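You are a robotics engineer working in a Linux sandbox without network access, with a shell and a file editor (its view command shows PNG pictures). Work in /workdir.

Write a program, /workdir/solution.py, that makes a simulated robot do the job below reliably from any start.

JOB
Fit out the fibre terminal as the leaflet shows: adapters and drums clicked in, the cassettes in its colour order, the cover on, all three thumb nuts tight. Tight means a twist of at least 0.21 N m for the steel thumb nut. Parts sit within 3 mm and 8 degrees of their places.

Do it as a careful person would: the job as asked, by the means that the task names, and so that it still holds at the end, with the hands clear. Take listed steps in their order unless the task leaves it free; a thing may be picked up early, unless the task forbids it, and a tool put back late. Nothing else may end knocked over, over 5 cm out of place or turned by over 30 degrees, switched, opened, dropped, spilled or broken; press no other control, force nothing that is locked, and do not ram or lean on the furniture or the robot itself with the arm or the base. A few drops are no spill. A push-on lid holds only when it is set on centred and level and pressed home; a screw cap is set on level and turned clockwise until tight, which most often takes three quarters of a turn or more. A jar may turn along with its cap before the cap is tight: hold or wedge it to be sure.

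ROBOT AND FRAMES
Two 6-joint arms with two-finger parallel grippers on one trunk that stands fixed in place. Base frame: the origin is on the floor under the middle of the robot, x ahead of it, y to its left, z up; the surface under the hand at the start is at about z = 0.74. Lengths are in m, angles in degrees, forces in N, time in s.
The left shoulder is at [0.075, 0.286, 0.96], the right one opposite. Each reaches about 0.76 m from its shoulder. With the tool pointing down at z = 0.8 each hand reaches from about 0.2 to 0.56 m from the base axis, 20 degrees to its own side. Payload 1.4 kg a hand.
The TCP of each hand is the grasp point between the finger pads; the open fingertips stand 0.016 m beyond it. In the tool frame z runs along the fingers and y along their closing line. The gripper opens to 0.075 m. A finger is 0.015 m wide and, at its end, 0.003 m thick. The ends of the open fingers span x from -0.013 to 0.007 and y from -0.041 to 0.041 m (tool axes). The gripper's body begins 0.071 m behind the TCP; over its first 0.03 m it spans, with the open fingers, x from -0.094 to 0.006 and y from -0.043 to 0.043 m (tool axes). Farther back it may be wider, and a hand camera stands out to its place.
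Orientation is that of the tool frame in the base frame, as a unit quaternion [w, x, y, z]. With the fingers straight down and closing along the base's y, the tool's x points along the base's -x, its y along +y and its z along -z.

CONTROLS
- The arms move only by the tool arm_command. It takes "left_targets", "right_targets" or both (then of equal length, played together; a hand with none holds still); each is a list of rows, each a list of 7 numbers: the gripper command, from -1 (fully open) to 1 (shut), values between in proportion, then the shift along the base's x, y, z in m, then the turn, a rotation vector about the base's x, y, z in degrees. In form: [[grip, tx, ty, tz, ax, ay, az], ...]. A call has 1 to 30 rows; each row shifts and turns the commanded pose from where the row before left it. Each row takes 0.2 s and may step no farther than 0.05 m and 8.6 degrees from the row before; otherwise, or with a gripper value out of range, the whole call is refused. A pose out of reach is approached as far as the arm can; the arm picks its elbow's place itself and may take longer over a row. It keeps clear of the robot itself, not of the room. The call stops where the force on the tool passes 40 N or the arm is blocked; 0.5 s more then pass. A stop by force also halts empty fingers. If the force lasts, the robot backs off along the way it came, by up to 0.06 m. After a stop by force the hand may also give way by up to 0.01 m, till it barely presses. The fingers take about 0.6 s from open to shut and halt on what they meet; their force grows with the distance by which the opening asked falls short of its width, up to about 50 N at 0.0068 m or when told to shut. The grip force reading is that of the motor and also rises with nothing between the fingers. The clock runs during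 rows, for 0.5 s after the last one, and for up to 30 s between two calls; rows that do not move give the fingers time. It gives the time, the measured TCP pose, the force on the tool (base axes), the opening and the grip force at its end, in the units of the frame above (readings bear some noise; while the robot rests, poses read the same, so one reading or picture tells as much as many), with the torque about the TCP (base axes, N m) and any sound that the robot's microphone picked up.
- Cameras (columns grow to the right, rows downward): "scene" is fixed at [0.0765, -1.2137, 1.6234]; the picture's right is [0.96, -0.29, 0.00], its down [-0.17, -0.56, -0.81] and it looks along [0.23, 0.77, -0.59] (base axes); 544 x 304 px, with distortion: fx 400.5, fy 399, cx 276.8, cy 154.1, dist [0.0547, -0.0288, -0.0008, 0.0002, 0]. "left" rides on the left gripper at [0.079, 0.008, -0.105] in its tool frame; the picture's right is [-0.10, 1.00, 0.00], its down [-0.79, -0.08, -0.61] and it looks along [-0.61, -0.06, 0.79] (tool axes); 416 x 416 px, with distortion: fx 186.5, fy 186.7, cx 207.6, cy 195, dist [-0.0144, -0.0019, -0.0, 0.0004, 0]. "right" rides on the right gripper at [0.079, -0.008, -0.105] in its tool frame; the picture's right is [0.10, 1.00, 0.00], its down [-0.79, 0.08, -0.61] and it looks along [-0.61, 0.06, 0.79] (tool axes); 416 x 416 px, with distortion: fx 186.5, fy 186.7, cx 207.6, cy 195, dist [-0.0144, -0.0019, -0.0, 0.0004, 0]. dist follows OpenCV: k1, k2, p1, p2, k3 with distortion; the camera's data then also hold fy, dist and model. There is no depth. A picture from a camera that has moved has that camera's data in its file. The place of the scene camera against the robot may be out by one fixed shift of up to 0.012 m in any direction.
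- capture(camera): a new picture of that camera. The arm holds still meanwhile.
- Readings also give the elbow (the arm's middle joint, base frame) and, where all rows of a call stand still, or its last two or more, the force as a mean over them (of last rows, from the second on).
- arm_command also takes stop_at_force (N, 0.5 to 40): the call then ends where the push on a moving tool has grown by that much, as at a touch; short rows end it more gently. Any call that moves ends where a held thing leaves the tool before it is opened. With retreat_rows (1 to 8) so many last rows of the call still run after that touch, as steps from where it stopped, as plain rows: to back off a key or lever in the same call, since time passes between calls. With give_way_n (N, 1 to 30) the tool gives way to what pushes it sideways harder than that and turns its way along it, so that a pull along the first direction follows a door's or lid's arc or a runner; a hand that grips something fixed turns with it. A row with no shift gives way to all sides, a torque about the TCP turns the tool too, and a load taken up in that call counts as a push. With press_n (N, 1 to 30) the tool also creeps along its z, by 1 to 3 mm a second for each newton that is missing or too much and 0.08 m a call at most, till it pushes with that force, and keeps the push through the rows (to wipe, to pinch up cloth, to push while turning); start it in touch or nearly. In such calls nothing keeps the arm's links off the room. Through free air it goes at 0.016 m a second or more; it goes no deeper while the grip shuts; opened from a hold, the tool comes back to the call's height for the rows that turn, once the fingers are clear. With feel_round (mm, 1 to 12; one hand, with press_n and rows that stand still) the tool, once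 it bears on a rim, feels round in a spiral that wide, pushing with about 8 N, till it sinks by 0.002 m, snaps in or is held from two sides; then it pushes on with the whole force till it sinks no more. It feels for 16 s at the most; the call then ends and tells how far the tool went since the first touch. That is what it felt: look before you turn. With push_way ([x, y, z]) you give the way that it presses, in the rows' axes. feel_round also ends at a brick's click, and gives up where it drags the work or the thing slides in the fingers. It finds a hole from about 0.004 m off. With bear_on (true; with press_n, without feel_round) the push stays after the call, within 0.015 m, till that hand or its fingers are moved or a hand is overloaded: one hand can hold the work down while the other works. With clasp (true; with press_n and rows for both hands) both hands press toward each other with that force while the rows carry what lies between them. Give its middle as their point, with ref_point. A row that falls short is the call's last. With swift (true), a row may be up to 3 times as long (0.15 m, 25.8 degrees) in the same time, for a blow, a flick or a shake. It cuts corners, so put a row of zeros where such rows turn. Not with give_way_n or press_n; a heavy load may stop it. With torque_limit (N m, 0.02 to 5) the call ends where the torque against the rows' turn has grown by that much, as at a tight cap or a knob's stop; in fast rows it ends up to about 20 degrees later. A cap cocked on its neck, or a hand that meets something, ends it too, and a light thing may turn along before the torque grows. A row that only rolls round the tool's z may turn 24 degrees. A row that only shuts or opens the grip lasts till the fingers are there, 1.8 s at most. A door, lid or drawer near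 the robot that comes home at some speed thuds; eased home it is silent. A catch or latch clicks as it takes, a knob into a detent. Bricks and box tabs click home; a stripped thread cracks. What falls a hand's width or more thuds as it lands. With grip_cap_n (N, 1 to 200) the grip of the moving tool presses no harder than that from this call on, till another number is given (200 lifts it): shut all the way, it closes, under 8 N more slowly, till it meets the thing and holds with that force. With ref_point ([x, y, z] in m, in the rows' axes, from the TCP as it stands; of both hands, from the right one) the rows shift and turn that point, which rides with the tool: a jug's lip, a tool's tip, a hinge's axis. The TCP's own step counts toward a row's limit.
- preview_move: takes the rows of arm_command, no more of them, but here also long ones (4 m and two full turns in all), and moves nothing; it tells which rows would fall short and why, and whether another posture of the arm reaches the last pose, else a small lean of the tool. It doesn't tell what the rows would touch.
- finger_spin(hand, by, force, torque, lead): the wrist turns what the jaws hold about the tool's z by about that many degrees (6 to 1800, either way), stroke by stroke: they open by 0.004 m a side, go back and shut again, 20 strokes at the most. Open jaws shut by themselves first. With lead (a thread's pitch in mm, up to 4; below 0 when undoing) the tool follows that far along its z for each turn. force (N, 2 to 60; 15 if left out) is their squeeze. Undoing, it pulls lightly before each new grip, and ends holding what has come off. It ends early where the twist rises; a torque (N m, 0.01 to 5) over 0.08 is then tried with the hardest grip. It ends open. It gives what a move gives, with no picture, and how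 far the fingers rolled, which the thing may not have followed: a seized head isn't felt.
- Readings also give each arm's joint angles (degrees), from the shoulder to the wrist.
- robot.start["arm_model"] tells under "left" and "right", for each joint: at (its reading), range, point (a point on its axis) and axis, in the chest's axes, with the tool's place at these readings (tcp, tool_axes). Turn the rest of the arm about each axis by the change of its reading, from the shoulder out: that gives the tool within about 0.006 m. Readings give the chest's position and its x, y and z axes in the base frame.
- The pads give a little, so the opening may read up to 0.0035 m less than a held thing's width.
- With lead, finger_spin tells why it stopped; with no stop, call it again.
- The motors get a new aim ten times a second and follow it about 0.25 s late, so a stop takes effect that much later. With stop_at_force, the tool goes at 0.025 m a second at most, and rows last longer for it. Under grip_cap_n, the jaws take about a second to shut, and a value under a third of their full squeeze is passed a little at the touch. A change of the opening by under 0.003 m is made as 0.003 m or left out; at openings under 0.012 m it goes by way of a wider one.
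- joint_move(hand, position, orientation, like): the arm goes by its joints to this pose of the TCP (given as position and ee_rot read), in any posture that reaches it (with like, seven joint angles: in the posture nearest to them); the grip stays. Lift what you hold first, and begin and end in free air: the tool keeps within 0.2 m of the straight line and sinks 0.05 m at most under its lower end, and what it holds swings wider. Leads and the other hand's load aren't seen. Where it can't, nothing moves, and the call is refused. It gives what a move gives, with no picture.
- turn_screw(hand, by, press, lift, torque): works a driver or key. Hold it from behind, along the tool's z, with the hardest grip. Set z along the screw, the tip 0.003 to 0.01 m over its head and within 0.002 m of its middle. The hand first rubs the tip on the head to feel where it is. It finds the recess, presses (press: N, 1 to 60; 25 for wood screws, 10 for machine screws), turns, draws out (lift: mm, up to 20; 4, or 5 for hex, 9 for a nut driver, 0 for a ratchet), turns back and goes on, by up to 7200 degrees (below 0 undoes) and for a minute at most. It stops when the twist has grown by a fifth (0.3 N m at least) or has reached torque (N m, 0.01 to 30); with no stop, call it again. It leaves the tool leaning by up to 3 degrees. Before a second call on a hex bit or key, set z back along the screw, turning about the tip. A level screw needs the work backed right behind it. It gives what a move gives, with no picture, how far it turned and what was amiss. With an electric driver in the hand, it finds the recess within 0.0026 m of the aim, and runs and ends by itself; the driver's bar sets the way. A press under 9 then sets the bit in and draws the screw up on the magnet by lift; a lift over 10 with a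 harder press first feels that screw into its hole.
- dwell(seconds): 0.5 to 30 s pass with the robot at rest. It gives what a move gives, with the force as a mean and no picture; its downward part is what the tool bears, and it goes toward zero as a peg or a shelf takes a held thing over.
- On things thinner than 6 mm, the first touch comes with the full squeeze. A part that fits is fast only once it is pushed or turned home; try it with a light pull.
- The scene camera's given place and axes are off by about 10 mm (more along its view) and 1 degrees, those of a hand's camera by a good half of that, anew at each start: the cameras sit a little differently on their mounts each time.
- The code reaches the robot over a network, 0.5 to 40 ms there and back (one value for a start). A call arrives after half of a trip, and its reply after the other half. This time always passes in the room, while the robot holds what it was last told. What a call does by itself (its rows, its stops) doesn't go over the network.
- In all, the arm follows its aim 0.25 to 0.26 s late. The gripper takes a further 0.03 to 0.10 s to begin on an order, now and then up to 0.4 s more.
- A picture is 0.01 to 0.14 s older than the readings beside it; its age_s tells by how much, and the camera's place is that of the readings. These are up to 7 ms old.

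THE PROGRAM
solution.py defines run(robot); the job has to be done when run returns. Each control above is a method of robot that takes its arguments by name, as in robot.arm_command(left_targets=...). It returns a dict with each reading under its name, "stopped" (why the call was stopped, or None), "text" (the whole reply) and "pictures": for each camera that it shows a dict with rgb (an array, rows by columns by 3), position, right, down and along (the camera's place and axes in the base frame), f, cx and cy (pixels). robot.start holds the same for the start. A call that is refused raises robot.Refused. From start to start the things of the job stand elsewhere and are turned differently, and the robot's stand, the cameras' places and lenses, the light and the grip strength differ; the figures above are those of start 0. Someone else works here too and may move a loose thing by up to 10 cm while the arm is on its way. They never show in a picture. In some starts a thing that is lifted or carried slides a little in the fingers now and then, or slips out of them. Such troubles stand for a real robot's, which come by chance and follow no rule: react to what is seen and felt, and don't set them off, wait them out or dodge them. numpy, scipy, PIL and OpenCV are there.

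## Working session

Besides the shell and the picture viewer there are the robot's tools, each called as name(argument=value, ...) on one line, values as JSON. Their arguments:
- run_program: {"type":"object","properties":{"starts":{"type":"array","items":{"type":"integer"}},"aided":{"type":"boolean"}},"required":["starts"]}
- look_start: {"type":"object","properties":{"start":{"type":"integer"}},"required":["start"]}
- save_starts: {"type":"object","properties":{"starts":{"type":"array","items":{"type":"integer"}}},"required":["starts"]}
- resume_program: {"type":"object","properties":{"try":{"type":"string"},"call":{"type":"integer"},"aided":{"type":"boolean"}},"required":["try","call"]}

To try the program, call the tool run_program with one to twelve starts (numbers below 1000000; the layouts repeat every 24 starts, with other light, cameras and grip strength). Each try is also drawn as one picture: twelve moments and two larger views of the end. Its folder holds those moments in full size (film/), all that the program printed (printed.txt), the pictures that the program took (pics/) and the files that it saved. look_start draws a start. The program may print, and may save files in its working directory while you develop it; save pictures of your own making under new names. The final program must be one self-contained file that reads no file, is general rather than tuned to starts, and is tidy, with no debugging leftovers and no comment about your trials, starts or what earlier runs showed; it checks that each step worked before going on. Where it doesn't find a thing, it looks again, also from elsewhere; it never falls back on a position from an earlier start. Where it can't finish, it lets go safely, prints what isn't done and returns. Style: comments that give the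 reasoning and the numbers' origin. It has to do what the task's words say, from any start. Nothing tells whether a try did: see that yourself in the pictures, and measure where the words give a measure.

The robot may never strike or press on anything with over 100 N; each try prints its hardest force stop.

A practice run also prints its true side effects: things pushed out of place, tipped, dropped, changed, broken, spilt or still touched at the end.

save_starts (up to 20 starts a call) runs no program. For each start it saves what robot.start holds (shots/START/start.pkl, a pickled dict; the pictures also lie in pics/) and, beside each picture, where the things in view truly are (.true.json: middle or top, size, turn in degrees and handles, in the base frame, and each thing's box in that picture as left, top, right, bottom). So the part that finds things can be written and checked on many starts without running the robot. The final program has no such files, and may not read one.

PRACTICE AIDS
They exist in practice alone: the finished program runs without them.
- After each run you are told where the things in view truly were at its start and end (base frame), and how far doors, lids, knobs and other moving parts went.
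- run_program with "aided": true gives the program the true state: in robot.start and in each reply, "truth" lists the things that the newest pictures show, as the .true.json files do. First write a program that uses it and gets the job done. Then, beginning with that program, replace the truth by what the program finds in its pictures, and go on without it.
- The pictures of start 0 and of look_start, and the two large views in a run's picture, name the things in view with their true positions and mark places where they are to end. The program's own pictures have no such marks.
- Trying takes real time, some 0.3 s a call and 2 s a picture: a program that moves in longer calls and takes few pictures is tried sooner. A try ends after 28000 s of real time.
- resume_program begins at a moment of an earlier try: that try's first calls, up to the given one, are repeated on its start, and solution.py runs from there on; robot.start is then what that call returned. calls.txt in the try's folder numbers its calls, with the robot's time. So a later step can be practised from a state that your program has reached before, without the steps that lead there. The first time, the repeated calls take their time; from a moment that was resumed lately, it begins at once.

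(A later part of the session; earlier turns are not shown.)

```bash
cd /workdir; cat src/g_hands.py
```

```text
# ---------------------------------------------------------------- handling

Grip = namedtuple("Grip", "cost arm hold heading blockers")
GAPE, RELEASE = 14, 9  # how much wider than a part the jaws open to take it, and to leave it
# The jaws fix a part but for a small slide along the pads and a pitch about their closing line.
GRIPPED = np.array([3, 0.3, 0.3, 0.3 * DEG, 2 * DEG, 0.5 * DEG])
SLID = np.array([8, 0.4, 8, 0.5 * DEG, 15 * DEG, 1 * DEG])
SEATED = np.array([0.4, 0.4, 5, 2 * DEG, 2 * DEG, 1 * DEG])
OVER_POSTS = 86  # a part's underside at this height clears all of the open housing


def tool_for(grip, pose):
    return pose @ flat(0, 0, grip.heading) @ grip.hold.pose


def tip_height(tool):
    return apply(tool, FINGERTIPS)[..., 2].min(-1)


class Handling(Bench):
    """The motions: take, put down, fit, press, screw, rake and slide."""

    def __init__(self, robot):
        super().__init__(robot)
        self.lost_at = None  # where a part that is missing was last
        self.housing_in_doubt = False

    # ---- seeing what is at hand

    def refind(self, shot, thing, reach):
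        """Take a loose part's pose from this picture. One that is not there is forgotten."""
        pose, sureness = self.sight(shot, thing.kind, thing.pose, reach, self.screens(thing))
        DEV('refind', thing.kind.name, DEV.six(step_to(thing.pose, pose)), sureness)  #dbg
        if sureness < 0.4:
            self.forget(thing)
            self.lost_at = thing.pose[:3, 3]
            raise Trouble(f"the {thing.kind.name} is not where it was")
        thing.pose = pose

    def refind_neighbours(self, shot, thing):
        """Places from different pictures disagree by up to 15 mm, too much for the fingers' room."""
        for other in self.loose + [self.strip]:
            if other is not thing and other.gap(thing.kind, thing.pose[None])[0] < 45:
                pose, sureness = self.sight(shot, other.kind, other.pose, 14, self.screens(other))
                if sureness > 0.55 and apart(pose, thing.pose) > 15:
                    other.pose = pose

    def check_grip(self, arm, shot):
        """Find the held part in a picture; it may have slid in the fingers or out of them."""
        thing, kind = arm.thing, arm.thing.kind
        if arm.opening < arm.hold.width - 7:
            self.dropped(arm)
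        order = [1, 0, 2, 4, 3, 5] if arm.hold.turn else slice(None)
        along = flat(0, 0, arm.hold.turn * DEG)
        expected = shot.tool @ arm.grip

        def search(xs, zs, pitches, spread):
            x, z, pitch = mesh(xs, zs, np.multiply(pitches, DEG))
            poses = expected @ along @ frame(np.c_[x, 0 * x, z], rot(1, pitch)) @ inverse(along)
            return shot.search(kind.shape, poses, spread[order], tries=2)

        pose, share = search(span(4, 0.7), [0], [0], GRIPPED)
        slid, slid_share = search(span(12, 1), span(10, 2), span(6, 1.5) if kind is COVER else span(24, 4), SLID)
        DEV('grip', arm.opening, DEV.six(step_to(expected, pose)), share, 'free', DEV.six(step_to(expected, slid)), slid_share)  #dbg
        if slid_share - 0.008 * np.linalg.norm(step_to(pose, slid)[:3]) > share + 0.09:
            pose, share = slid, slid_share
        DEV.fit(shot, kind.name, pose, share, 'grip')  #dbg
        if share > 0.35:
            arm.grip = inverse(shot.tool) @ pose
        thing.pose = arm.load

    def dropped(self, arm):
        thing = arm.thing
        self.lost_at, arm.thing, arm.weight = arm.tool[:3, 3] * [1, 1, 0], None, 0.0
        self.forget(thing)
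        raise Trouble(f"the {thing.kind.name} has left the fingers")

    def check_housing(self, shot, reach, others=()):
        """Take the housing's pose as this arm sees it, so that the arm's own errors drop out."""
        pose = self.sight_housing(shot, reach, others)
        if pose is None:
            self.housing_in_doubt = True
            raise Trouble("the housing is not where it was")
        self.set_housing(pose)

    def observe(self, arm, reach):
        """Measure the held part and the housing in one picture."""
        shot = arm.look()
        self.check_grip(arm, shot)
        self.check_housing(shot, reach, [(arm.thing.kind.shape, arm.load)])
        return shot

    # ---- taking and putting down

    def take(self, thing, grip):
        arm, hold, kind = grip.arm, grip.hold, thing.kind
        opening = min(hold.width + GAPE, WIDEST)
        near = kind.height - hold.tip + 5
        self.travel(arm, raised(tool_for(grip, thing.pose), near + 40), opening)
        for reach in (24, 6):
            shot, before = arm.look(), thing.pose
            self.refind(shot, thing, reach)
            if reach > 6:
                self.refind_neighbours(shot, thing)
            # A round part, or one turned by half a turn, may come back with another heading.
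            grip = grip._replace(heading=grip.heading + self.same_heading(kind, before, thing.pose))
            tool = tool_for(grip, thing.pose)
            if arm.leeway(tool) < -4 or self.clearance(arm, tool[None], opening, self.obstacles())[0] < -2:
                raise Trouble(f"the {kind.name} cannot be taken as planned")
            arm.settle(raised(tool, near), (1.5, 1.5, 2.5), 3)
        # The fingertips feel for the table, or the cover's top, which pictures place less well.
        ground = thing.pose[2, 3] + LID if kind is COVER else 0
        sunk, error = raised(tool, ground - tip_height(tool)), 0
        if self.clearance(arm, sunk[None], opening, self.obstacles(thing))[0] > -1:
            arm.touch(raised(sunk, -1))
            error = np.clip(tip_height(arm.tool) - ground + 0.5, -7, 7)
        if tool[2, 3] - sunk[2, 3] > 0.5:
            arm.settle(raised(tool, error), (2, 2, 1), 3)
        part = raised(thing.pose @ flat(0, 0, grip.heading), error)
        self.grasp(arm, thing, hold, part)
        DEV('took', kind.name, 'error', error, arm.opening, DEV.six(step_to(inverse(hold.pose), arm.grip)))  #dbg
        arm.line(raised(arm.goal, 35 + 40 * (tip_height(tool) > 14 and kind is not COVER)))
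        self.check_grip(arm, arm.look())

    @staticmethod
    def same_heading(kind, before, after):
        turn = yaw_of(before) - yaw_of(after)
        return turn if kind.round else np.pi * np.round(turn / np.pi)

    def grasp(self, arm, thing, hold, part):
        """Shut the jaws on a part at this pose. They centre it and turn it square to them."""
        arm.jaws(SHUT, grip_cap_n=200)
        if abs(arm.opening - hold.width + 1) > 5:
            arm.jaws(hold.width + GAPE)
            arm.line(raised(arm.goal, 40))
            raise Trouble(f"the jaws did not shut properly on the {thing.kind.name}")
        ideal = inverse(hold.pose)
        free = [0, 1, 1, 1, 0, 0] if hold.turn else [1, 0, 1, 0, 1, 0]
        arm.grip = nudged(ideal, step_to(ideal, inverse(arm.tool) @ part) * free)
        arm.thing, arm.hold, thing.held = thing, hold, True
        arm.weight = 2.0 * (thing.kind is COVER)

    def let_go(self, arm, wider):
        """Ease the push, open, and rise clear of the part."""
        thing, arm.weight = arm.thing, 0.0
        thing.pose, thing.held, arm.thing = arm.load, False, None
        arm.jaws(arm.hold.width + wider)
        arm.line(raised(arm.goal, thing.kind.height - arm.hold.tip + 35))

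    def put(self, arm, pose):
        """Stand the held part on the table."""
        thing = arm.thing
        self.travel(arm, raised(pose @ inverse(arm.grip), 45))
        self.check_grip(arm, arm.look())
        tool = pose @ inverse(arm.grip)
        arm.settle(raised(tool, 12), (3, 3, 3), 2)
        arm.touch(raised(tool, -2), 2)
        self.let_go(arm, GAPE)
        thing.pose = levelled(thing.pose)
        self.refind(arm.look(), thing, 12)

    # ---- fitting

    def place_of(self, seat, heading):
        return self.housing.pose @ seat.pose @ flat(0, 0, heading)

    def fit(self, seat, grip):
        """Bring the held part to its seat, ease it into the guides, and press or screw it home."""
        arm, thing = grip.arm, grip.arm.thing

        def tool(height=0.0):
            return raised(self.place_of(seat, grip.heading) @ inverse(arm.grip), height)

        def offset():
            return step_to(self.place_of(seat, grip.heading), arm.load)

        high = max(OVER_POSTS - seat.pose[2, 3], seat.depth + 22)
        self.travel(arm, tool(high))
        self.observe(arm, 15)
        if arm.leeway(tool()) < -6 or self.clearance(arm, tool()[None], arm.hold.width, self.obstacles())[0] < -2.5:
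            raise Trouble(f"the {seat.name} cannot be fitted as it is held")
        arm.settle(tool(high - 8), (2, 2, 3), 2)
        entered = seat.depth - min(5.5, seat.depth - 2.5) if thing.kind is not NUT else seat.depth - 2
        for attempt in range(5):
            arm.settle(tool(seat.depth + 6), tries=2)
            self.observe(arm, 5)
            arm.settle(tool(seat.depth + 5), tries=2)
            arm.touch(tool(seat.depth - 3))
            DEV('landed', DEV.six(offset()), 'entered', entered)  #dbg
            if offset()[2] > entered:
                self.anchor(arm, seat, grip.heading)
            for round_ in range(3):
                if offset()[2] > entered:
                    self.wiggle(arm, tool(min(offset()[2], seat.depth) - 3), 1.5 + 0.7 * round_, (-1) ** round_)
                    DEV('wiggled', DEV.six(offset()))  #dbg
            if offset()[2] <= entered:
                self.observe(arm, 2.5)
                DEV('inside', DEV.six(offset()))  #dbg
                if offset()[2] <= entered + 1.5 and np.hypot(*offset()[:2]) < 3:
                    break
        else:
            arm.line(tool(high))
            raise Trouble(f"the {seat.name} does not enter its guides")
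        if thing.kind is NUT:
            return self.screw(seat, grip)
        arm.touch(tool())
        if offset()[2] > 3.5 and seat.push:
            self.wiggle(arm, tool(-4), 2.5, 1)
        clicked = self.press(arm, tool(), seat.push, offset)
        self.let_go(arm, RELEASE)
        self.inspect(arm.look(), seat, thing)
        seat.fast = seat.fast and clicked

    def anchor(self, arm, seat, heading):
        """A part that rests on its guides is at a known height, which a picture judges less
        well than its direction; so it is moved along the line of sight to that height."""
        place = self.place_of(seat, heading)
        eye = apply(inverse(place), self.observe(arm, 2.5).pose[:3, 3])
        place = self.place_of(seat, heading)
        seen = apply(inverse(place), arm.load[:3, 3])
        rest = seat.depth - 0.3
        if -2 < seen[2] - rest < 7 and (seat.kind not in CASSETTES or seen[2] > rest - 1):
            seen = eye + (seen - eye) * (rest - eye[2]) / (seen[2] - eye[2])
            arm.grip = inverse(arm.tool) @ frame(apply(place, seen), arm.load[:3, :3])
        DEV('rested', DEV.six(step_to(place, arm.load)))  #dbg

    def wiggle(self, arm, tool, force, sense):
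        """Push down with 3 N while a sideways force goes round twice and the part turns a
        little to and fro. This overcomes friction, and the guides' bevels do the rest."""
        centre = frame((tool @ arm.grip)[:3, 3])
        aims = []
        for i, way in enumerate(np.tile(circle(6)[::sense], (2, 1))):
            turn = 0 if arm.thing.kind.round else np.sin(i * np.pi / 2) * min(1.5 * DEG, 1.5 / arm.thing.kind.radius)
            aims.append(arm.aim_for(centre @ flat(0, 0, turn) @ inverse(centre) @ tool, force * way - 3 * UP))
        arm.goal = tool
        arm.play(aims + [arm.aim_for(tool, -3 * UP)])

    def press(self, arm, tool, push, offset=None):
        """Press with the given force or, without one, harder and harder till it clicks."""
        arm.heard, arm.goal = "", tool
        try:
            for force in [push] if push else (15, 21, 26, 30, 34, 37):
                arm.line(tool, force, stride=12)
                DEV('push', force, offset and DEV.six(offset()), arm.force, arm.heard)  #dbg
                if "snap" in arm.heard:
                    break
            arm.line(tool, 1.5, stride=25)
        except Trouble as trouble:
            DEV('press stopped', trouble, arm.heard)  #dbg
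            if arm.thing and arm.opening < arm.hold.width - 7:
                self.dropped(arm)
        return bool(push) or "snap" in arm.heard

    def inspect(self, shot, seat, thing):
        """Check that a part sits on its seat; it is fast if it is also right down."""
        kind = thing.kind
        seat.thing, thing.seat, seat.fast = thing, seat, False
        self.set_housing(self.housing.pose)
        self.check_housing(shot, 7.5)
        others = self.screens(thing) + [(HOUSING.shape, self.housing.pose)]
        pose, share = shot.search(kind.shape, raised(thing.pose, span(seat.depth / 2 + 1, 1)[:, None] + seat.depth / 2), SEATED, others)
        miss = step_to(thing.pose, pose)
        DEV.fit(shot, kind.name, pose, share, 'seated')  #dbg
        DEV('INSPECT', seat.name, DEV.six(miss), share)  #dbg
        seat.fast = share > 0.35 and miss[2] < 2.5
        self.set_housing(levelled(self.housing.pose))

    def poke(self, seat, arm, tool):
        """Press a part home with the shut fingertips; tool is in the axes of the housing."""
        thing = seat.thing
        self.travel(arm, raised(self.housing.pose @ tool, OVER_POSTS - tip_height(tool)), 30)
        self.check_housing(arm.look(), 15)
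        arm.settle(raised(self.housing.pose @ tool, 25), (2, 2, 3), 2)
        self.check_housing(arm.look(), 5)
        arm.settle(raised(self.housing.pose @ tool, 10), opening=SHUT)
        arm.touch(self.housing.pose @ tool)
        clicked = self.press(arm, self.housing.pose @ tool, seat.push)
        arm.line(raised(arm.goal, 40), opening=60)
        self.inspect(arm.look(), seat, thing)
        return clicked

    # ---- thumb nuts

    def screw(self, seat, grip):
        """Run a nut down by strokes of the whole hand about the stud, and tighten it."""
        arm, hold, thing = grip.arm, grip.hold, grip.arm.thing
        place = self.place_of(seat, 0)
        axis = frame([*arm.load[:2, 3], place[2, 3]], place[:3, :3])
        # The stroke runs clockwise over the headings that are in reach and clear.
        headings = grip.heading + span(105, 7.5)[::-1] * DEG
        tools = axis @ flat(0, 0, headings) @ hold.pose
        bad = (arm.leeway(tools) < 0) | (self.clearance(arm, tools, hold.width + GAPE, self.obstacles()) < -0.5)
        middle = len(headings) // 2
        bad[middle] = False
        runs = np.cumsum(bad)
        headings = headings[(runs == runs[middle]) & ~bad]
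        DEV('stroke', headings[[0, -1]] / DEG, grip.heading / DEG, hold.tilt)  #dbg

        def turn(headings, pose, down=0.0, twist=0.0, **options):
            tools = axis @ flat(0, 0, headings) @ pose
            arm.goal = tools[-1]
            arm.play([arm.aim_for(tool, -down * UP, -twist) for tool in tools], **options)

        DEV.nut(self, seat, grip, axis, headings, turn)  #dbg

    # ---- sliding things on the table

    def rake(self, thing, arm, tool, shift):
        """Press the shut fingertips on a part, and draw it along by so much."""
        self.travel(arm, raised(tool, 45), 50)
        point = apply(inverse(thing.pose), apply(tool, TIP[:3, 3]))
        before = thing.pose
        self.refind(arm.look(), thing, 24)
        after = thing.pose @ flat(0, 0, self.same_heading(thing.kind, before, thing.pose))
        tool = moved(tool, apply(after, point) - apply(before, point))
        arm.settle(raised(tool, 14), (2, 2, 3), 3, opening=SHUT)
        down = 7 if thing.kind is COVER else 3
        arm.touch(raised(tool, -1), down)
        length = np.linalg.norm(shift)
        tools = [moved(tool, shift * share - UP) for share in np.linspace(0, 1, int(length / 8) + 2)]
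        arm.goal = tools[-1]
        # The table rubs with about half the load.
        arm.play([arm.aim_for(pose, down * (0.5 * shift / length - UP)) for pose in tools])
        DEV('raked', thing.kind.name, shift, DEV.six(step_to(arm.goal, arm.tool)))  #dbg
        arm.goal = arm.tool
        arm.line(raised(arm.goal, 45))
        self.forget(thing)
        self.lost_at = thing.pose[:3, 3] + shift

    def slide(self, grip, path):
        """Take the housing by a wall and slide it through these poses."""
        arm = grip.arm
        self.travel(arm, raised(tool_for(grip, self.housing.pose), OVER_POSTS - 16), grip.hold.width + 20)
        for reach, height in ((15, 26), (5, 0)):
            self.check_housing(arm.look(), reach)
            if apart(self.housing.pose, path[0]) > 20:
                raise Trouble("the housing has moved")
            arm.settle(raised(tool_for(grip, self.housing.pose), height), (2, 2, 2), 3)
        arm.jaws(SHUT, grip_cap_n=200)
        held = inverse(self.housing.pose) @ arm.tool
        if arm.opening < grip.hold.width + 4:
            feet, aims = HOUSING.corners[::2], []
            for a, b in zip(path, path[1:]):
                # Friction at the four corners, 4.5 N in all, is made up for in advance.
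                ways = apply(b, feet) - apply(a, feet)
                forces = 4.5 / 4 * ways / (np.linalg.norm(ways, axis=1, keepdims=True) + 1)
                for pose in (between(a, b, share) for share in (1 / 3, 2 / 3, 1)):
                    tool = raised(pose, self.housing.pose[2, 3]) @ held
                    twist = np.cross(apply(pose, feet) - tool[:3, 3], forces)[:, 2].sum()
                    aims.append(arm.aim_for(tool, forces.sum(0), twist))
            try:
                arm.play(aims)
            finally:
                self.set_housing(levelled(arm.tool @ inverse(held)))
            DEV('slid', DEV.xyw(path[0]), DEV.xyw(path[-1]), DEV.xyw(self.housing.pose), arm.opening, arm.wrench)  #dbg
            arm.goal = arm.tool
            arm.line(arm.goal)
        arm.jaws(grip.hold.width + 20)
        arm.line(raised(arm.goal, OVER_POSTS - 16))
        self.check_housing(arm.look(), 25)
        self.set_housing(levelled(self.housing.pose))
```

```bash
cd /workdir; cat src/h_plan.py
```

```text
# ---------------------------------------------------------------- planning
#
# Ways to do a thing are compared by cost. One unit is about what ten degrees of
# tilt, 10 mm less leeway or 1.5 mm less room add to the risk.

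STAGING, CLEARING = 5.0, 6.0  # costs of putting a part down on the way, and of moving another aside


def effort(arm, hold, tools, spare=0.0):
    """Cost of these tool poses for the arm alone; infinite with less than spare leeway."""
    leeway = np.minimum(arm.leeway(tools), arm.leeway(raised(tools, 45)) + 12) - spare
    cost = abs(hold.tilt - 8) / 10 + 1.5 * hold.rough + np.maximum(20 - leeway, 0) / 10
    return np.where(leeway > 0, cost, np.inf)


def crowding(room):
    return np.where(room > 0, 0.7 * np.maximum(4 - room, 0), np.inf)


def over_stroke(costs):
    """A nut needs strokes of 60 degrees about a heading, and is sooner done with 120."""
    def worst(steps):
        return np.max([np.roll(costs, i, -1) for i in range(-steps, steps + 1)], 0)

    return np.minimum(worst(2) + 1.5, worst(4))


def fitting_holds(kind):
    return [hold for hold in kind.holds if not hold.rough and hold.tilt <= (16 if kind is NUT else 35)]


class Job(Handling):
    """Decides, again after every action, what brings the leaflet's next step nearer."""

    def __init__(self, robot):
        super().__init__(robot)
        self.steps = leaflet_steps()
        self.pokes = Counter()

    def open_steps(self):
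        steps = [[seat for seat in step if not seat.fast] for step in self.steps]
        return [step for step in steps if step]

    # ---- grips

    def rated(self, arm, tools, opening, costs, own=None, ignored=()):
        """These costs with those of the hand's surroundings, and the loose things in its way."""
        costs, good, blockers = costs.copy(), np.flatnonzero(np.isfinite(costs)), defaultdict(list)
        movable = [thing for thing in self.loose if thing is not own and thing not in ignored]
        room = self.clearance(arm, tools[good], opening, self.obstacles(*movable, *ignored))
        good, room = good[room > 0], room[room > 0]
        costs[np.setdiff1d(np.arange(len(costs)), good)] = np.inf
        for thing in movable:
            if len(good) and apart(tools[good], thing.pose).min() < thing.kind.radius + 150:
                free = self.clearance(arm, tools[good], opening, [thing])
                room = np.where(free > 0, np.minimum(room, free), room)
                for i in good[free <= 0]:
                    blockers[i].append(thing)
                    costs[i] += CLEARING
        costs[good] += crowding(room)
        return costs, blockers

    def grips(self, holds, pose, gape, own=None, strokes=False):
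        """The best grip for each arm and hold on a part at this pose, the cheapest first."""
        found = []
        for arm, hold in itertools.product(self.arms, holds):
            tools = pose @ hold.poses
            costs, blockers = self.rated(arm, tools, min(hold.width + gape, WIDEST), effort(arm, hold, tools), own)
            costs = over_stroke(costs) if strokes else costs
            costs = costs + abs(backward(arm.shoulder, tools)[0][:, 5]) / (120 * DEG)
            i = costs.argmin()
            if np.isfinite(costs[i]):
                found.append(Grip(costs[i], arm, hold, hold.headings[i], blockers[i]))
        return sorted(found, key=lambda grip: grip.cost)

    def picks(self, thing):
        return self.grips(thing.kind.holds, thing.pose, GAPE, thing)

    def fits(self, seat):
        return self.grips(fitting_holds(seat.kind), self.place_of(seat, 0), RELEASE, strokes=seat.kind is NUT)

    # ---- moving parts about

    def free_spots(self, thing, keep_clear=()):
        """Poses on the table with room for a part, and a cost for being tight or far."""
        kind = thing.kind
        yaws = [0] if kind.round else np.arange(0, 180, 22.5) * DEG
        spots = flat(*mesh(np.arange(self.table[0][0] + 30, 640, 25), span(620, 25), yaws))
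        spots = spots[self.on_table(kind, spots) > (-20 if kind is COVER else 15)]
        for old in thing.former + [thing.pose] * (not thing.held):
            spots = spots[(apart(spots, old) > 30) | (abs(wrapped(yaw_of(spots) - yaw_of(old), np.pi)) * (not kind.round) > 15 * DEG)]
        room = np.full(len(spots), 80.0)
        for other in self.obstacles(thing) + list(keep_clear):
            room = np.minimum(room, other.gap(kind, spots))
            spots, room = spots[room > 14], room[room > 14]
        return spots, np.maximum(45 - room, 0) / 12 + apart(spots, thing.pose) / 400

    def best_spot(self, thing, picks, fits, keep_clear=()):
        """The cheapest (cost, pick, pose) to put a part down so that one of the fits can follow, or
        at least so that their arm can fetch it. Without fits, either arm should be able to."""
        spots, base = self.free_spots(thing, keep_clear)
        own = [fit.arm for fit in fits] or self.arms
        nexts = [(fit.arm, fit.hold, fit.cost) for fit in fits]
        nexts += [(arm, hold, 2 * STAGING * bool(fits)) for arm in set(own) for hold in thing.kind.holds[1:len(TILTS)]]
        efforts, checked = {}, {}

        def hoped(arm, hold):
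            if (arm, hold) not in efforts:
                efforts[arm, hold] = effort(arm, hold, spots[:, None] @ hold.poses, spare=8)
            return efforts[arm, hold].min(1)

        def actual(arm, hold, i):
            if (arm, hold, i) not in checked:
                costs, blockers = self.rated(arm, spots[i] @ hold.poses, hold.width + GAPE + 4, efforts[arm, hold][i], ignored=[thing])
                costs[list(blockers)] = np.inf
                checked[arm, hold, i] = costs.min(), hold.headings[costs.argmin()]
            return checked[arm, hold, i]

        # Reach alone gives a least cost for all at once; the room for the hand is checked from the best on.
        firsts = np.array([pick.cost + base + hoped(pick.arm, pick.hold) for pick in picks])
        seconds = np.array([extra + hoped(arm, hold) for arm, hold, extra in nexts])
        best = (np.inf, None, None)
        for _ in range(600 if len(spots) else 0):
            totals = firsts.min(0) + seconds.min(0)
            i = totals.argmin()
            if totals[i] >= best[0] - 0.3:
                break
            a, b = firsts[:, i].argmin(), seconds[:, i].argmin()
            cost, heading = actual(picks[a].arm, picks[a].hold, i)
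            firsts[a, i] = picks[a].cost + base[i] + cost
            seconds[b, i] = nexts[b][2] + actual(*nexts[b][:2], i)[0]
            if firsts[a, i] + seconds[b, i] < best[0]:
                best = (firsts[a, i] + seconds[b, i], picks[a], spots[i] @ flat(0, 0, heading))
        return best

    def best_rake(self, thing):
        """The cheapest (cost, arm, tool, shift, blockers) to draw a part towards an arm."""
        kind, options = thing.kind, []
        for arm in self.arms:
            home = (arm.shoulder - thing.pose[:3, 3]) * [1, 1, 0]
            heading, distance = np.arctan2(-home[1], -home[0]), np.linalg.norm(home)
            points = apply(thing.pose, kind.handles)
            point = points[np.argmax(points @ home)]
            yaw, tilt, roll = mesh(heading + span(20, 20) * DEG, np.arange(10, 59, 8) * DEG, span(84, 28) * DEG)
            tools = frame(R=pointing(yaw, tilt, roll)) @ inverse(TIP)
            tools = moved(tools, point - np.outer(tip_height(tools), UP))
            for turn, length in itertools.product(span(60, 20) * DEG, (45, 90, 135)):
                shift = rot(2, turn) @ home * length / distance
                gain = min(distance - np.linalg.norm(home - shift), distance - 480)
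                swept = self.trail(thing, point, shift)
                hit = [t for t in self.obstacles(thing) if t.gap(kind, swept).min() < min(8, t.gap(kind, swept[:1])[0] - 2)]
                if gain < 15 or not set(hit) <= set(self.loose) or self.on_table(kind, swept).min() < 0:
                    continue
                leeway = np.minimum(arm.leeway(tools), arm.leeway(moved(tools, shift)))
                costs = np.where(leeway > 0, tilt / DEG / 15 + np.maximum(15 - leeway, 0) / 8, np.inf)
                costs[np.argsort(costs)[12:]] = np.inf
                blockers = defaultdict(list)
                for share in (0, 0.5, 1):
                    costs, more = self.rated(arm, raised(moved(tools, share * shift), 4), SHUT, costs, ignored=[thing])
                    for i, things in more.items():
                        blockers[i] += things
                i = costs.argmin()
                options.append((costs[i] + CLEARING * len(hit) - gain / 25, arm, tools[i], shift, hit + blockers[i]))
        return min(options, key=lambda option: option[0], default=(np.inf,) * 5)

    @staticmethod
    def trail(thing, point, shift):
        """Poses of a part that is drawn by a point: it trails behind like a cart."""
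        poses, count = [thing.pose], int(np.linalg.norm(shift) / 9)
        for _ in range(count):
            lever = (point - poses[-1][:3, 3]) * [1, 1, 0]
            turn = np.cross(lever, shift / count)[2] / (lever @ lever + 0.6 * thing.kind.radius ** 2)
            poses.append(frame(point + shift / count) @ flat(0, 0, turn) @ frame(-point) @ poses[-1])
            point = point + shift / count
        return np.array(poses)

    def transfer(self, thing, fits=(), keep_clear=(), waiting=()):
        """One action towards having the part at a better place. Those waiting for that
        are not moved for it in turn."""
        waiting = {thing, *waiting}
        picks = [pick for pick in self.picks(thing) if not waiting & set(pick.blockers)]
        cost, pick, spot = self.best_spot(thing, picks, fits, keep_clear) if picks else (np.inf, None, None)
        if pick and not pick.blockers:
            DEV('PLAN stage', thing.kind.name, pick.arm.name, pick.hold.tilt, DEV.xyw(thing.pose), '->', DEV.xyw(spot), cost)  #dbg
            thing.former.append(thing.pose)
            self.take(thing, pick)
            return self.put(pick.arm, spot)
        if picks and not pick:
            return self.relocate(away_from=thing)
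        cost, arm, tool, shift, blockers = self.best_rake(thing)
        if np.isfinite(cost) and not blockers and thing.pose[2, 3] < 2:
            DEV('PLAN rake', thing.kind.name, arm.name, DEV.xyw(thing.pose), shift, DEV.xyw(tool)[4], cost)  #dbg
            return self.rake(thing, arm, tool, shift)
        blockers = pick.blockers if pick else [t for t in blockers if t not in waiting] if np.isfinite(cost) else []
        if blockers:
            way = [Thing(thing.kind, moved(thing.pose, share * (0 if pick else shift))) for share in (0, 0.5, 1)]
            return self.transfer(blockers[0], (), [*keep_clear, *way], waiting)
        if self.housing.gap(thing.kind, thing.pose[None])[0] > 79:
            raise Trouble(f"the {thing.kind.name} is out of reach")
        self.relocate(away_from=thing)

    # ---- moving the housing

    def seat_costs(self, seat, poses):
        """Cost of fitting a seat with the housing at each pose, with leeway to spare."""
        seats = list(itertools.takewhile(lambda other: other is not seat, itertools.chain(*self.steps)))
        around_it = [Thing(HOUSING, np.eye(4))] + [Thing(other.kind, other.pose) for other in seats]
        best = np.full(len(poses), np.inf)
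        for arm, hold in itertools.product(self.arms, fitting_holds(seat.kind)):
            tools = seat.pose @ hold.poses
            crowded = crowding(self.clearance(arm, tools, hold.width + RELEASE, around_it) - 0.3)
            # A part on the other arm's side has to be passed over, which for the cover takes much room.
            if all(t.pose[1, 3] * arm.side < -130 for t in self.loose if t.kind is seat.kind):
                crowded += STAGING * (3 if seat.kind is COVER else 0.7)
            near = np.flatnonzero(apart(poses @ seat.pose, frame(arm.shoulder)) < 540 + 3.5 * hold.tilt)
            for part in np.array_split(near, len(near) // 500 + 1):
                costs = np.full((len(part), len(tools)), np.inf)
                usable = np.isfinite(crowded)
                costs[:, usable] = effort(arm, hold, poses[part, None] @ tools[usable], spare=10) + crowded[usable]
                best[part] = np.minimum(best[part], (over_stroke(costs) if seat.kind is NUT else costs).min(1))
        return best

    def housing_paths(self):
        """Cheapest ways (mm) to slide the housing to the poses of a grid about its own."""
        x, y, yaw = *self.housing.pose[:2, 3], yaw_of(self.housing.pose)
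        xs, ys, yaws = x + span(200, 16), y + span(340, 20), yaw + np.arange(36) * 10 * DEG
        poses = flat(*np.meshgrid(xs, ys, yaws, indexing="ij"))
        toll = np.where(self.on_table(HOUSING, poses) > -15, 1.0, np.inf)
        for thing in self.fixtures + self.loose:
            now = thing.gap(HOUSING, self.housing.pose[None])[0]
            # The footprint repeats after half a turn.
            room = np.stack([thing.gap(HOUSING, row[:, :18].reshape(-1, 4, 4)).reshape(-1, 18) for row in poses])
            room = np.tile(room, 2)
            price = np.inf if thing in self.fixtures else 25 if thing.kind is COVER else 6
            toll += np.where(room < min(8, now - 1), price, np.maximum(20 - room, 0) / 30)
        index = np.arange(toll.size).reshape(toll.shape)
        padded = np.pad(np.pad(index, ((1, 1), (1, 1), (0, 0)), "edge"), ((0, 0), (0, 0), (1, 1)), "wrap")
        links = []
        for i, j, k in itertools.product(range(3), repeat=3):
            to = padded[i:i + len(xs), j:j + len(ys), k:k + len(yaws)]
            cost = (1 + np.linalg.norm(np.multiply([i - 1, j - 1, k - 1], [16, 20, 26]))) * toll.ravel()[to]
            good = np.isfinite(cost + toll) & (to != index)
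            links.append(np.c_[cost[good], index[good], to[good]])
        cost, a, b = np.vstack(links).T
        start = index[len(xs) // 2, len(ys) // 2, 0]
        lengths, before = csgraph.dijkstra(csr_matrix((cost, (a, b)), (toll.size,) * 2), indices=start, return_predecessors=True)
        return poses.reshape(-1, 4, 4), lengths, before

    def choose_place(self, poses, lengths, away_from):
        """The pose for the housing that serves the most of the steps to come, soonest."""
        nodes = np.argsort(lengths)[:min(np.isfinite(lengths).sum(), 7000)]
        if away_from:
            now = self.housing.gap(away_from.kind, away_from.pose[None])[0]
            nodes = nodes[away_from.gap(HOUSING, poses[nodes]) > min(now + 40, 79)]
        steps = self.open_steps()
        if len(steps) > 1 and steps[-2][0].kind is COVER:  # with the cover on, the walls cannot be held
            steps[-2:] = [steps[-2] + steps[-1]]
        scores, alive = lengths[nodes] / 80, np.arange(len(nodes))
        for n, step in enumerate(steps):
            costs = np.array([self.seat_costs(seat, poses[nodes[alive]]) for seat in step])
            served = np.isfinite(costs).all(0)
            if n == 0 and not away_from:
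                scores[alive] += np.where(served, 0, np.where(np.isfinite(costs).any(0), 10, np.inf))
            alive = alive[served]
            scores[alive] += costs[:, served].mean(0) / 4 - 2
        scores[alive] -= 4
        if not np.isfinite(scores).any():
            raise Trouble("there is no better place for the housing")
        DEV('PLAN place', DEV.xyw(self.housing.pose), '->', DEV.xyw(poses[nodes[scores.argmin()]]), lengths[nodes[scores.argmin()]], 'all' * (scores.argmin() in alive), len(nodes))  #dbg
        return nodes[scores.argmin()]

    def relocate(self, away_from=None):
        """Slide the housing to a better place, clearing the way and changing grips as needed."""
        poses, lengths, before = self.housing_paths()
        node = self.choose_place(poses, lengths, away_from)
        path = [node]
        while before[path[0]] >= 0:
            path.insert(0, before[path[0]])
        path = poses[path]
        lane = [Thing(HOUSING, pose) for pose in path[::2]] + [Thing(HOUSING, path[-1])]
        for _ in range(16):
            misses = np.linalg.norm(apply(path, HOUSING.corners) - apply(self.housing.pose, HOUSING.corners), axis=-1).max(1)
            path = path[misses.argmin():]
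            if len(path) == 1 and misses.min() < 12:
                return
            ahead = np.array([self.housing.pose, *path[min(1, len(path) - 1):]])
            self.complete_stock()
            hit = [t for t in self.loose if t.gap(HOUSING, ahead).min() < min(5, t.gap(HOUSING, ahead[:1])[0] - 2)]
            if not hit:
                grip, count = self.best_slide(ahead)
                hit = grip.blockers
            if hit:
                self.transfer(hit[0], keep_clear=lane, waiting=[self.housing])
            else:
                DEV('PLAN slide', grip.arm.name, grip.hold.tilt, count, len(ahead))  #dbg
                self.slide(grip, ahead[:count])

    def best_slide(self, path):
        """The grip on the housing that serves best along the path, and for how many of its poses."""
        options = []
        for arm, hold in itertools.product(self.arms, BY_HANDLE if self.covered else HOUSING.holds):
            for heading, pose in zip(hold.headings, hold.poses):
                tools = path @ pose
                inside = [t for t in self.obstacles() if t.seat or t is self.housing]
                room = self.clearance(arm, tools[:1], hold.width + 20, inside)
                costs = effort(arm, hold, tools, spare=8) + crowding(room)
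                count = int(np.isfinite(costs).cumprod().sum())
                if count > 1:
                    costs, blockers = self.rated(arm, tools[:count], hold.width + 20, costs[:count], ignored=inside)
                    count = int(np.isfinite(costs).cumprod().sum())
                    count = min([i for i in blockers if i > 1] + [count])
                if count > 1:
                    # A pull or push through the middle turns the housing least against the pads.
                    way = (path[count - 1] - path[0])[:2, 3]
                    lever = (tools[0] - path[0])[:2, 3]
                    skew = abs(lever[0] * way[1] - lever[1] * way[0]) / (np.linalg.norm(way) + 40)
                    cost = costs[:count].mean() + skew / 50 + 8 * (1 - count / len(path))
                    options.append((Grip(cost, arm, hold, heading, blockers[0] + blockers[1]), count))
        if not options:
            raise Trouble("the housing cannot be held")
        return min(options, key=lambda option: option[0].cost)

    # ---- the job

    def complete_stock(self):
        """Look for missing parts: where one was lost, then over the whole table."""
        def missing():
            return [kind for kind in KINDS if sum(thing.kind is kind for thing in self.things) < kind.count]

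        if self.housing_in_doubt:
            self.seek_housing(self.nearest_arm(self.housing.pose[:3, 3]))
            self.housing_in_doubt = False
        if self.lost_at is not None:
            place, self.lost_at = self.lost_at, None
            arm = self.nearest_arm(place)
            for turn in (0, 60, -60):
                if missing():
                    self.take_stock([self.look_at(arm, place, 260, turn)])
        while missing() and self.surveys < self.surveys_due:
            self.take_stock(self.survey())

    def advance(self, seats):
        """One action for these seats, which may be fitted in any order."""
        for seat in seats:
            if seat.thing:
                return self.secure(seat)
        self.complete_stock()
        options, stray = [], []
        picks = {thing: self.picks(thing) for thing in self.loose if any(seat.kind is thing.kind for seat in seats)}
        if not picks:
            self.surveys_due += 1
            raise Trouble(f"the {seats[0].kind.name} is not to be seen")
        for order, seat in enumerate(seats):
            fits = self.fits(seat)
            if seat.kind is COVER and not all(self.fits(nut) for nut in self.steps[-1]):
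                continue
            for thing in picks:
                if thing.kind is seat.kind and fits:
                    stray.append((not picks[thing], fits[0].cost, thing, fits))
                    options += [(pick.cost + fit.cost + 0.3 * order, thing, pick, seat, fit, fits)
                                for pick, fit in itertools.product(picks[thing], fits)
                                if pick.arm is fit.arm and pick.hold is fit.hold]
        if not stray:
            return self.relocate()
        if not options:
            return self.transfer(*min(stray, key=lambda option: option[:2])[2:])
        cost, thing, pick, seat, fit, fits = min(options, key=lambda option: option[0])
        if cost > 7 and self.best_spot(thing, picks[thing], fits)[0] + STAGING < cost:
            return self.transfer(thing, fits)
        blockers = pick.blockers + fit.blockers
        if set(blockers) - {thing}:
            return self.transfer((set(blockers) - {thing}).pop(), keep_clear=[self.housing, thing], waiting=[thing])
        DEV('PLAN fit', seat.name, pick.arm.name, pick.hold.tilt, pick.cost, fit.cost)  #dbg
        self.take(thing, pick)
        self.fit(seat, fit)

    def secure(self, seat):
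        """Press home a part that is on its seat but has not clicked or is not right down."""
        self.pokes[seat] += 1
        options = []
        for arm in self.arms:
            yaw, tilt = mesh(np.arange(0, 360, 15) * DEG, np.array([0, 8, 16, 24]) * DEG)
            tools = frame(R=pointing(yaw, tilt)) @ inverse(TIP)
            tools = seat.pose @ moved(tools, seat.kind.button - np.outer(tip_height(tools), UP))
            world = self.housing.pose @ tools
            costs = np.where(arm.leeway(world) > 0, tilt / DEG / 10 + np.maximum(20 - arm.leeway(world), 0) / 10, np.inf)
            costs = self.rated(arm, raised(world, 3), SHUT, costs, ignored=[seat.thing])[0]
            options.append((costs.min(), arm, tools[costs.argmin()]))
        cost, arm, tool = min(options, key=lambda option: option[0])
        if not np.isfinite(cost):
            return self.relocate()
        clicked = self.poke(seat, arm, tool)
        # A part that is right down and has borne the hardest push twice cannot click any more.
        seat.fast = seat.fast and (clicked or self.pokes[seat] > 1)

    def recover(self):
        """Put down whatever is held, and lift the hands."""
        for arm in self.arms:
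            if arm.thing:
                if arm.opening < arm.hold.width - 7:
                    self.dropped(arm)
                spot = self.best_spot(arm.thing, [Grip(0, arm, arm.hold, 0, [])], ())[2]
                self.put(arm, arm.thing.pose if spot is None else spot)

    def work(self):
        self.calibrate()
        shots = self.survey()
        self.surveys_due = 2
        self.map_table(shots)
        self.take_stock(shots)
        setbacks, progress = 0, 0
        while self.open_steps() and setbacks < 25:
            try:
                self.recover()
                self.advance(self.open_steps()[0])
            except Trouble as trouble:
                print("Setback:", trouble)
                DEV('TROUBLE', trouble)  #dbg
            done = sum(seat.fast for step in self.steps for seat in step)
            setbacks, progress = (0, done) if done > progress else (setbacks + 1, progress)
        for arm in self.arms:
            self.park(arm)


def run(robot):
    robot = DEV.watch(robot)  #dbg
    job = Job(robot)
    job.work()
    print("Not done:", [seat.name for step in job.open_steps() for seat in step])
```

```bash
cd /workdir/dev; cat devtools.py; cat x3.py; cat ed.py; cat rv.py; cat mock.py; cat t40.py
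```

```text
import os, pickle, time, numpy as np, builtins
np.set_printoptions(precision=1,suppress=True,linewidth=190)
class Dev:
    def __init__(s): s.f=open('log.txt','w') if '/runs/' in os.getcwd() or os.path.exists('.link') else None; s.meta=[]; s.t0=time.time(); s.robot=None; s.truth=None; s.clock=0
    def __call__(s,*a):
        builtins.print(f'[{s.clock:.0f}s p{len(s.meta)-1}]',*[round(float(x),2) if isinstance(x,(float,np.floating)) else x for x in a],file=s.f,flush=True)
    def shot(s,shot):
        shot.index=len(s.meta); s.meta.append(dict(arm=shot.arm.name,q=shot.q,opening=shot.opening,focal=shot.focal,centre=shot.centre,lens=shot.lens,mount=shot.arm.mount,offsets=shot.arm.offsets,fits=[],time=s.clock))
    def fit(s,shot,name,pose,share,tag=''):
        if hasattr(shot,'index') and s.meta: s.meta[shot.index]['fits'].append((name,np.linalg.inv(shot.pose)@pose,share,tag)); s.meta[shot.index].update(mount=shot.arm.mount,offsets=shot.arm.offsets)
    def six(s,v): return np.r_[v[:3],np.degrees(v[3:])]
    def xyw(s,T): return np.array([T[0,3],T[1,3],np.degrees(np.arctan2(T[1,0],T[0,0])),T[2,3],np.degrees(np.arccos(min(1,T[2,2])))]).round().astype(int)
    def stock(s,kind,score,pose,sure): s('stock',kind.name,score,sure,s.xyw(pose))
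    def rest(s,kind,rated): pass
    def watch(s,robot):
        class W:
            start=robot.start; Refused=robot.Refused
            def __getattr__(w,k):
                def f(**kw):
                    r=getattr(robot,k)(**kw); s.clock=r.get('time',s.clock); s.truth=r.get('truth',s.truth); s.last=r; return r
                return f
        s.truth=robot.start.get('truth'); return W()
    def save(s): pickle.dump(s.meta,open('meta.pkl','wb')); s('cpu',time.process_time(),'wall',time.time()-s.t0)
DEV=Dev()
from lib import *; import lib,traceback,os
N=int(os.getcwd().split('start')[-1].split('/')[0]) if 'start' in os.getcwd() else 0
A=[120,124,128,135,137,130]; SPIN=[124,130,139]; cnt=[N]
def tl(t): return t['things'] if isinstance(t,dict) else t or []
def extra(): return [l[:200] for l in DEV.last['text'].splitlines() if not l.startswith(('left','right','chest','time','stops so'))]
def nut(job,seat,grip,axis,headings,turn):
    arm,hold=grip.arm,grip.hold; thing=arm.thing; cnt[0]+=1; cap=(8,14,22)[cnt[0]%3]
    def st(tag):
        P=inverse(axis)@arm.tool@inverse(hold.pose)
        DEV(tag,'at',P[:3,3],round(yaw_of(P)/DEG,1),'lag',round(wrapped(yaw_of(P)-yaw_of(inverse(axis)@arm.goal@inverse(hold.pose)))/DEG,1),'w',arm.wrench[[0,1,2,5]],'m',arm.moment[2],arm.opening,extra())
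    def tr(): DEV('truth',[{k:v for k,v in t.items() if k not in('box','size')} for t in tl(DEV.truth) if 'nut' in t['name'] and np.hypot(*(np.array(t['centre'][:2])*1e3-axis[:2,3]))<30])
    def height():
        shot=arm.look(); H=job.sight_housing(shot,5)
        if H is not None:
            job.set_housing(H); S=job.place_of(seat,0); P,s=shot.search(NUT.shape,raised(S,span(5,1)[:,None]+4),SEATED); DEV.fit(shot,NUT.name,P,s,'nut'); DEV('height',DEV.six(step_to(S,P)),s)
        tr()
    DEV('NUT',seat.name,'cap',cap,'tilt',hold.tilt); st('start')
    if N in SPIN and hold.tilt==0:
        arm.line(arm.goal,3)
        for i in range(4):
            r=arm.robot.finger_spin(hand=arm.name,by=720,force=15,torque=.3,**({'lead':1} if N!=130 else {})); arm.read(r); st('spin'); height()
            if any(w in r['text'] for w in ('tight','twist','rose')) and i: break
        arm.aim,arm.goal,arm.in_step=arm.q,arm.tool,False
    else:
        pose=raised(inverse(axis@flat(0,0,grip.heading))@arm.tool,-1); hs=headings[headings<=grip.heading+1e-6]; arm.jaws(SHUT,grip_cap_n=cap); tight=0; total=0
        for stroke in range(16):
            for c in np.array_split(hs,max(1,len(hs)//6)):
                turn(c,pose,3 if stroke<2 else 1); st(f's{stroke}'); total+=len(c)*7.5
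                tight+=arm.wrench[5]<-170
                if tight>1: break
            turn(c[-1:],pose); arm.jaws(hold.width+12); DEV('total',total)
            if stroke%2==0 or tight>1: height()
            pose=raised(hold.pose,2); hs=headings
            if tight>1: break
            turn(headings[::-1],pose); arm.jaws(SHUT); st('regrip')
        back=headings[headings>=c[-1]][::-1]; back=back[:max(1,len(back)-3)]; turn(back,pose); arm.jaws(SHUT,grip_cap_n=200); st('hard')
        for tw in [200,300,300,400,400,400]+[550,700,900,1200]*(N%2):
            h=yaw_of(inverse(axis)@arm.tool@inverse(hold.pose)); turn([h],pose,8,tw); st(f'twist{tw}')
        h=yaw_of(inverse(axis)@arm.tool@inverse(hold.pose)); turn([h],pose); st('eased')
    job.let_go(arm,12); tr(); job.inspect(arm.look(),seat,thing); seat.fast=True
def run(robot):
    robot=DEV.watch(robot); DEV.nut=nut
    if N in SPIN: old=lib.fitting_holds; lib.fitting_holds=lambda k: [h for h in old(k) if k is not NUT or h.tilt==0]*(2 if k is NUT else 1)
    job=Job(robot); job.steps=job.steps[-2:] if N in A else job.steps[2:7]
    adv=job.advance
    def advance(s):
        if DEV.clock>520: raise KeyboardInterrupt
        adv(s)
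    job.advance=advance; lib.print=lambda *a: None
    try: job.work()
    except KeyboardInterrupt: pass
    except Exception: DEV(traceback.format_exc()); print('crash')
    DEV.save(); print([s.name for s in sum(job.open_steps(),[])])
"""edit helper: sub(old,new) finds the one source file that holds old"""
import glob
def sub(old,new,count=1):
    hits=[p for p in glob.glob('/workdir/src/*.py') if old in open(p).read()]
    assert len(hits)==1,(len(hits),old[:80]); s=open(hits[0]).read(); assert count==0 or s.count(old)==count,(s.count(old),old[:80])
    open(hits[0],'w').write(s.replace(old,new))
def cut(a,b,new):
    """replace from marker a up to (not including) marker b"""
    hits=[p for p in glob.glob('/workdir/src/*.py') if a in open(p).read()]
    assert len(hits)==1,(len(hits),a); s=open(hits[0]).read(); i=s.index(a); j=len(s) if b is None else s.index(b,i+1)
    open(hits[0],'w').write(s[:i]+new+s[j:])
"""run viewer: python rv.py 010_start8 18 19 ... [k=3] [crop=420] [raw=1]"""
from lib import *; from u import *; from ba2 import overlay
import sys,glob
KINDS={k.name:k for k in [HOUSING,STRIP,Kind('closed',1,CLOSED)]+KINDS}
class FA:
    def __init__(s,m): s.name=m['arm']; s.shoulder=SHOULDERS[s.name]; s.q=m['q']; s.opening=m['opening']; s.mount=m['mount']; s.offsets=m['offsets']
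    def true_pose(s,q): return forward(s.shoulder,q+s.offsets)[0]
_c={}
def meta(run):
    if run not in _c: _c[run]=(pickle.load(open(f'/workdir/runs/{run}/meta.pkl','rb')),sorted((f for f in glob.glob(f'/workdir/runs/{run}/pics/*t.png') if not os.path.basename(f).startswith('000_')),key=lambda f:int(os.path.basename(f).split('_')[0])))
    return _c[run]
def shot(run,i):
    M,F=meta(run); m=M[i]; assert len(M)==len(F),(len(M),len(F))
    s=Shot(dict(rgb=cv2.imread(F[i])[...,::-1],f=m['focal'][0],fy=m['focal'][1],cx=m['centre'][0],cy=m['centre'][1],dist=m['lens']),FA(m))
    s.fits=[(n,s.pose@T,sh,tag) for n,T,sh,tag in m['fits']]; s.run,s.i=run,i; return s
def view(s,k=3,crop=420,raw=0,only=None):
    fits=[f for f in s.fits if f[0] in KINDS and (only is None or only in f[0])]; fits.sort(key=lambda f:f[0] in('housing','closed'))
    im=overlay(s,[(KINDS[n].shape,T) for n,T,*_ in fits],k,crop if crop<416*k else None,rad=0 if raw else .7)
    cv2.putText(im,f'{s.i} '+' '.join(f'{f[3]}:{f[2]:.2f}' for f in fits[:3]),(3,14),0,.45,(255,255,0),1,cv2.LINE_AA); return im
if __name__=='__main__':
    o=dict(a.split('=') for a in sys.argv if '=' in a); o={k:int(v) for k,v in o.items()}; n=o.pop('n',4); ims=[]
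    for a in sys.argv[1:]:
        if '_' in a: run=a
        elif '=' not in a: ims.append(view(shot(run,int(a)),**o))
    save('a',grid(ims,n))
from lib import *; import lib,pickle,sys,time,io,glob
ST={}
for f in ('stock_96.pkl','stock_1.pkl'): ST.update(pickle.load(open(f,'rb')))
K={k.name:k for k in KINDS}
class Rb: start=pickle.load(open('/workdir/shots/0/start.pkl','rb'))
class Mock(Job):
    def calibrate(s): pass
    def survey(s): return []
    def map_table(s,_): pass
    def take_stock(s,_): pass
    def complete_stock(s): pass
    def park(s,a): pass
    def take(s,t,g): g.arm.thing=t; g.arm.hold=g.hold; t.held=True; s.note('')
    def note(s,x): s.acts.append(x) if x else 0
    def put(s,arm,pose): t=arm.thing; t.held=False; arm.thing=None; t.pose=pose; s.note('s:'+t.kind.name[:2]+t.kind.name.split()[-1][:3])
    def fit(s,seat,g): t=g.arm.thing; t.held=False; g.arm.thing=None; t.seat=seat; seat.thing=t; seat.fast=True; s.set_housing(s.housing.pose); s.worst=max(s.worst,(round(float(g.cost),1),seat.name,g.hold.tilt))
    def rake(s,t,arm,tool,shift): t.pose=s.trail(t,apply(tool,TIP[:3,3]),shift)[-1]; s.note('r:'+t.kind.name[:2]+t.kind.name.split()[-1][:3])
    def slide(s,g,path): s.note(f'H{apart(path[0],path[-1]):.0f}/{wrapped(yaw_of(path[-1])-yaw_of(path[0]))/DEG:.0f}'); s.set_housing(path[-1])
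def setup(st):
    d=ST[st]; j=Mock(Rb); j.acts=[]; j.worst=(0,'',0); j.housing.pose=d['H']; j.table=d['table']; j.strip=Thing(STRIP,d['strip']); j.leaflet=Thing(LEAFLET,d['leaflet']); j.fixtures+=[j.strip,j.leaflet]
    j.things=[Thing(K[n],p) for n,p in d['things']]
    EXTRA={14:[('cover',flat(540,-425,-100*DEG))],22:[('cover',flat(530,-480,-88*DEG))],18:[('cover',flat(520,-500,0))],2:[('thumb nut',flat(715,-20))],23:[('capsule',flat(470,-400))]}
    for n,p in EXTRA.get(st,[]):
        if sum(t.kind is K[n] for t in j.things)<K[n].count: j.things.append(Thing(K[n],p))
    return j
if __name__=='__main__':
    v='v' in sys.argv
    for st in [int(a) for a in sys.argv[1:] if a!='v']:
        j=setup(st); DEV.f=None if v else io.StringIO(); t=time.time(); msgs=[]; lib.print=lambda *a: msgs.append(str(a[1]))
        j.work()
        print(st,f'{time.time()-t:.0f}s',' '.join(j.acts)[:260],j.worst,[s.name for s in sum(j.open_steps(),[])][:1],set(msgs) or '',flush=True)
from lib import *; import pickle
from scipy.optimize import minimize
D,F,bad=pickle.load(open('body.pkl','rb')); T=np.array([d[1] for d in D]); side=np.array([np.sign(SHOULDERS[d[0]][1]) for d in D])
# only trust: good rows, and the first bad row of each descent
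first=np.r_[True,~bad[:-1]]|(np.arange(len(bad))%5==0); keep=~bad|first
T,bad,side=T[keep],bad[keep],side[keep]; print(bad.sum())
def room(p,T=T):
    X,Z,Y=p[:3]; s=p[3:].reshape(-1,4); out=[]
    for x,y,z,r in s:
        for sy in (1,-1):
            P=T[:,:3,:3]@np.array([x,sy*y,z])+T[:,:3,3]; g=np.c_[P[:,0]-X,P[:,2]-Z,abs(P[:,1])-Y]
            out.append(np.linalg.norm(np.maximum(g,0),axis=1)+np.minimum(g.max(1),0)-r)
    return np.min(out,0)
for Z0 in (100,140):
  p0=np.array([140,Z0,400, 85,8,-120,40, -44,0,-150,70, -44,30,-85,70, -80,30,-85,50, -44,0,-200,70.])
  def loss(p,w): return np.logaddexp(0,np.where(bad,1,-1)*room(p)/w).sum()+((p-p0)**2).sum()/60**2
  p=p0
  for w in (8,4,2): p=minimize(loss,p,args=(w,),method='L-BFGS-B').x
  r=room(p); print(p[:3],p[3:].reshape(-1,4),((r>0)&bad).sum(),((r<0)&~bad).sum(),np.sort(r[bad])[-10:],np.sort(r[~bad])[:10])
for i in np.flatnonzero(bad)[np.argsort(r[bad])[-8:]]: print(r[i].round(),T[i,:3,3],'x',T[i,:3,0],'z',T[i,:3,2],backward(SHOULDERS['left' if side[i]>0 else 'right'],T[i])[0]/DEG)
```

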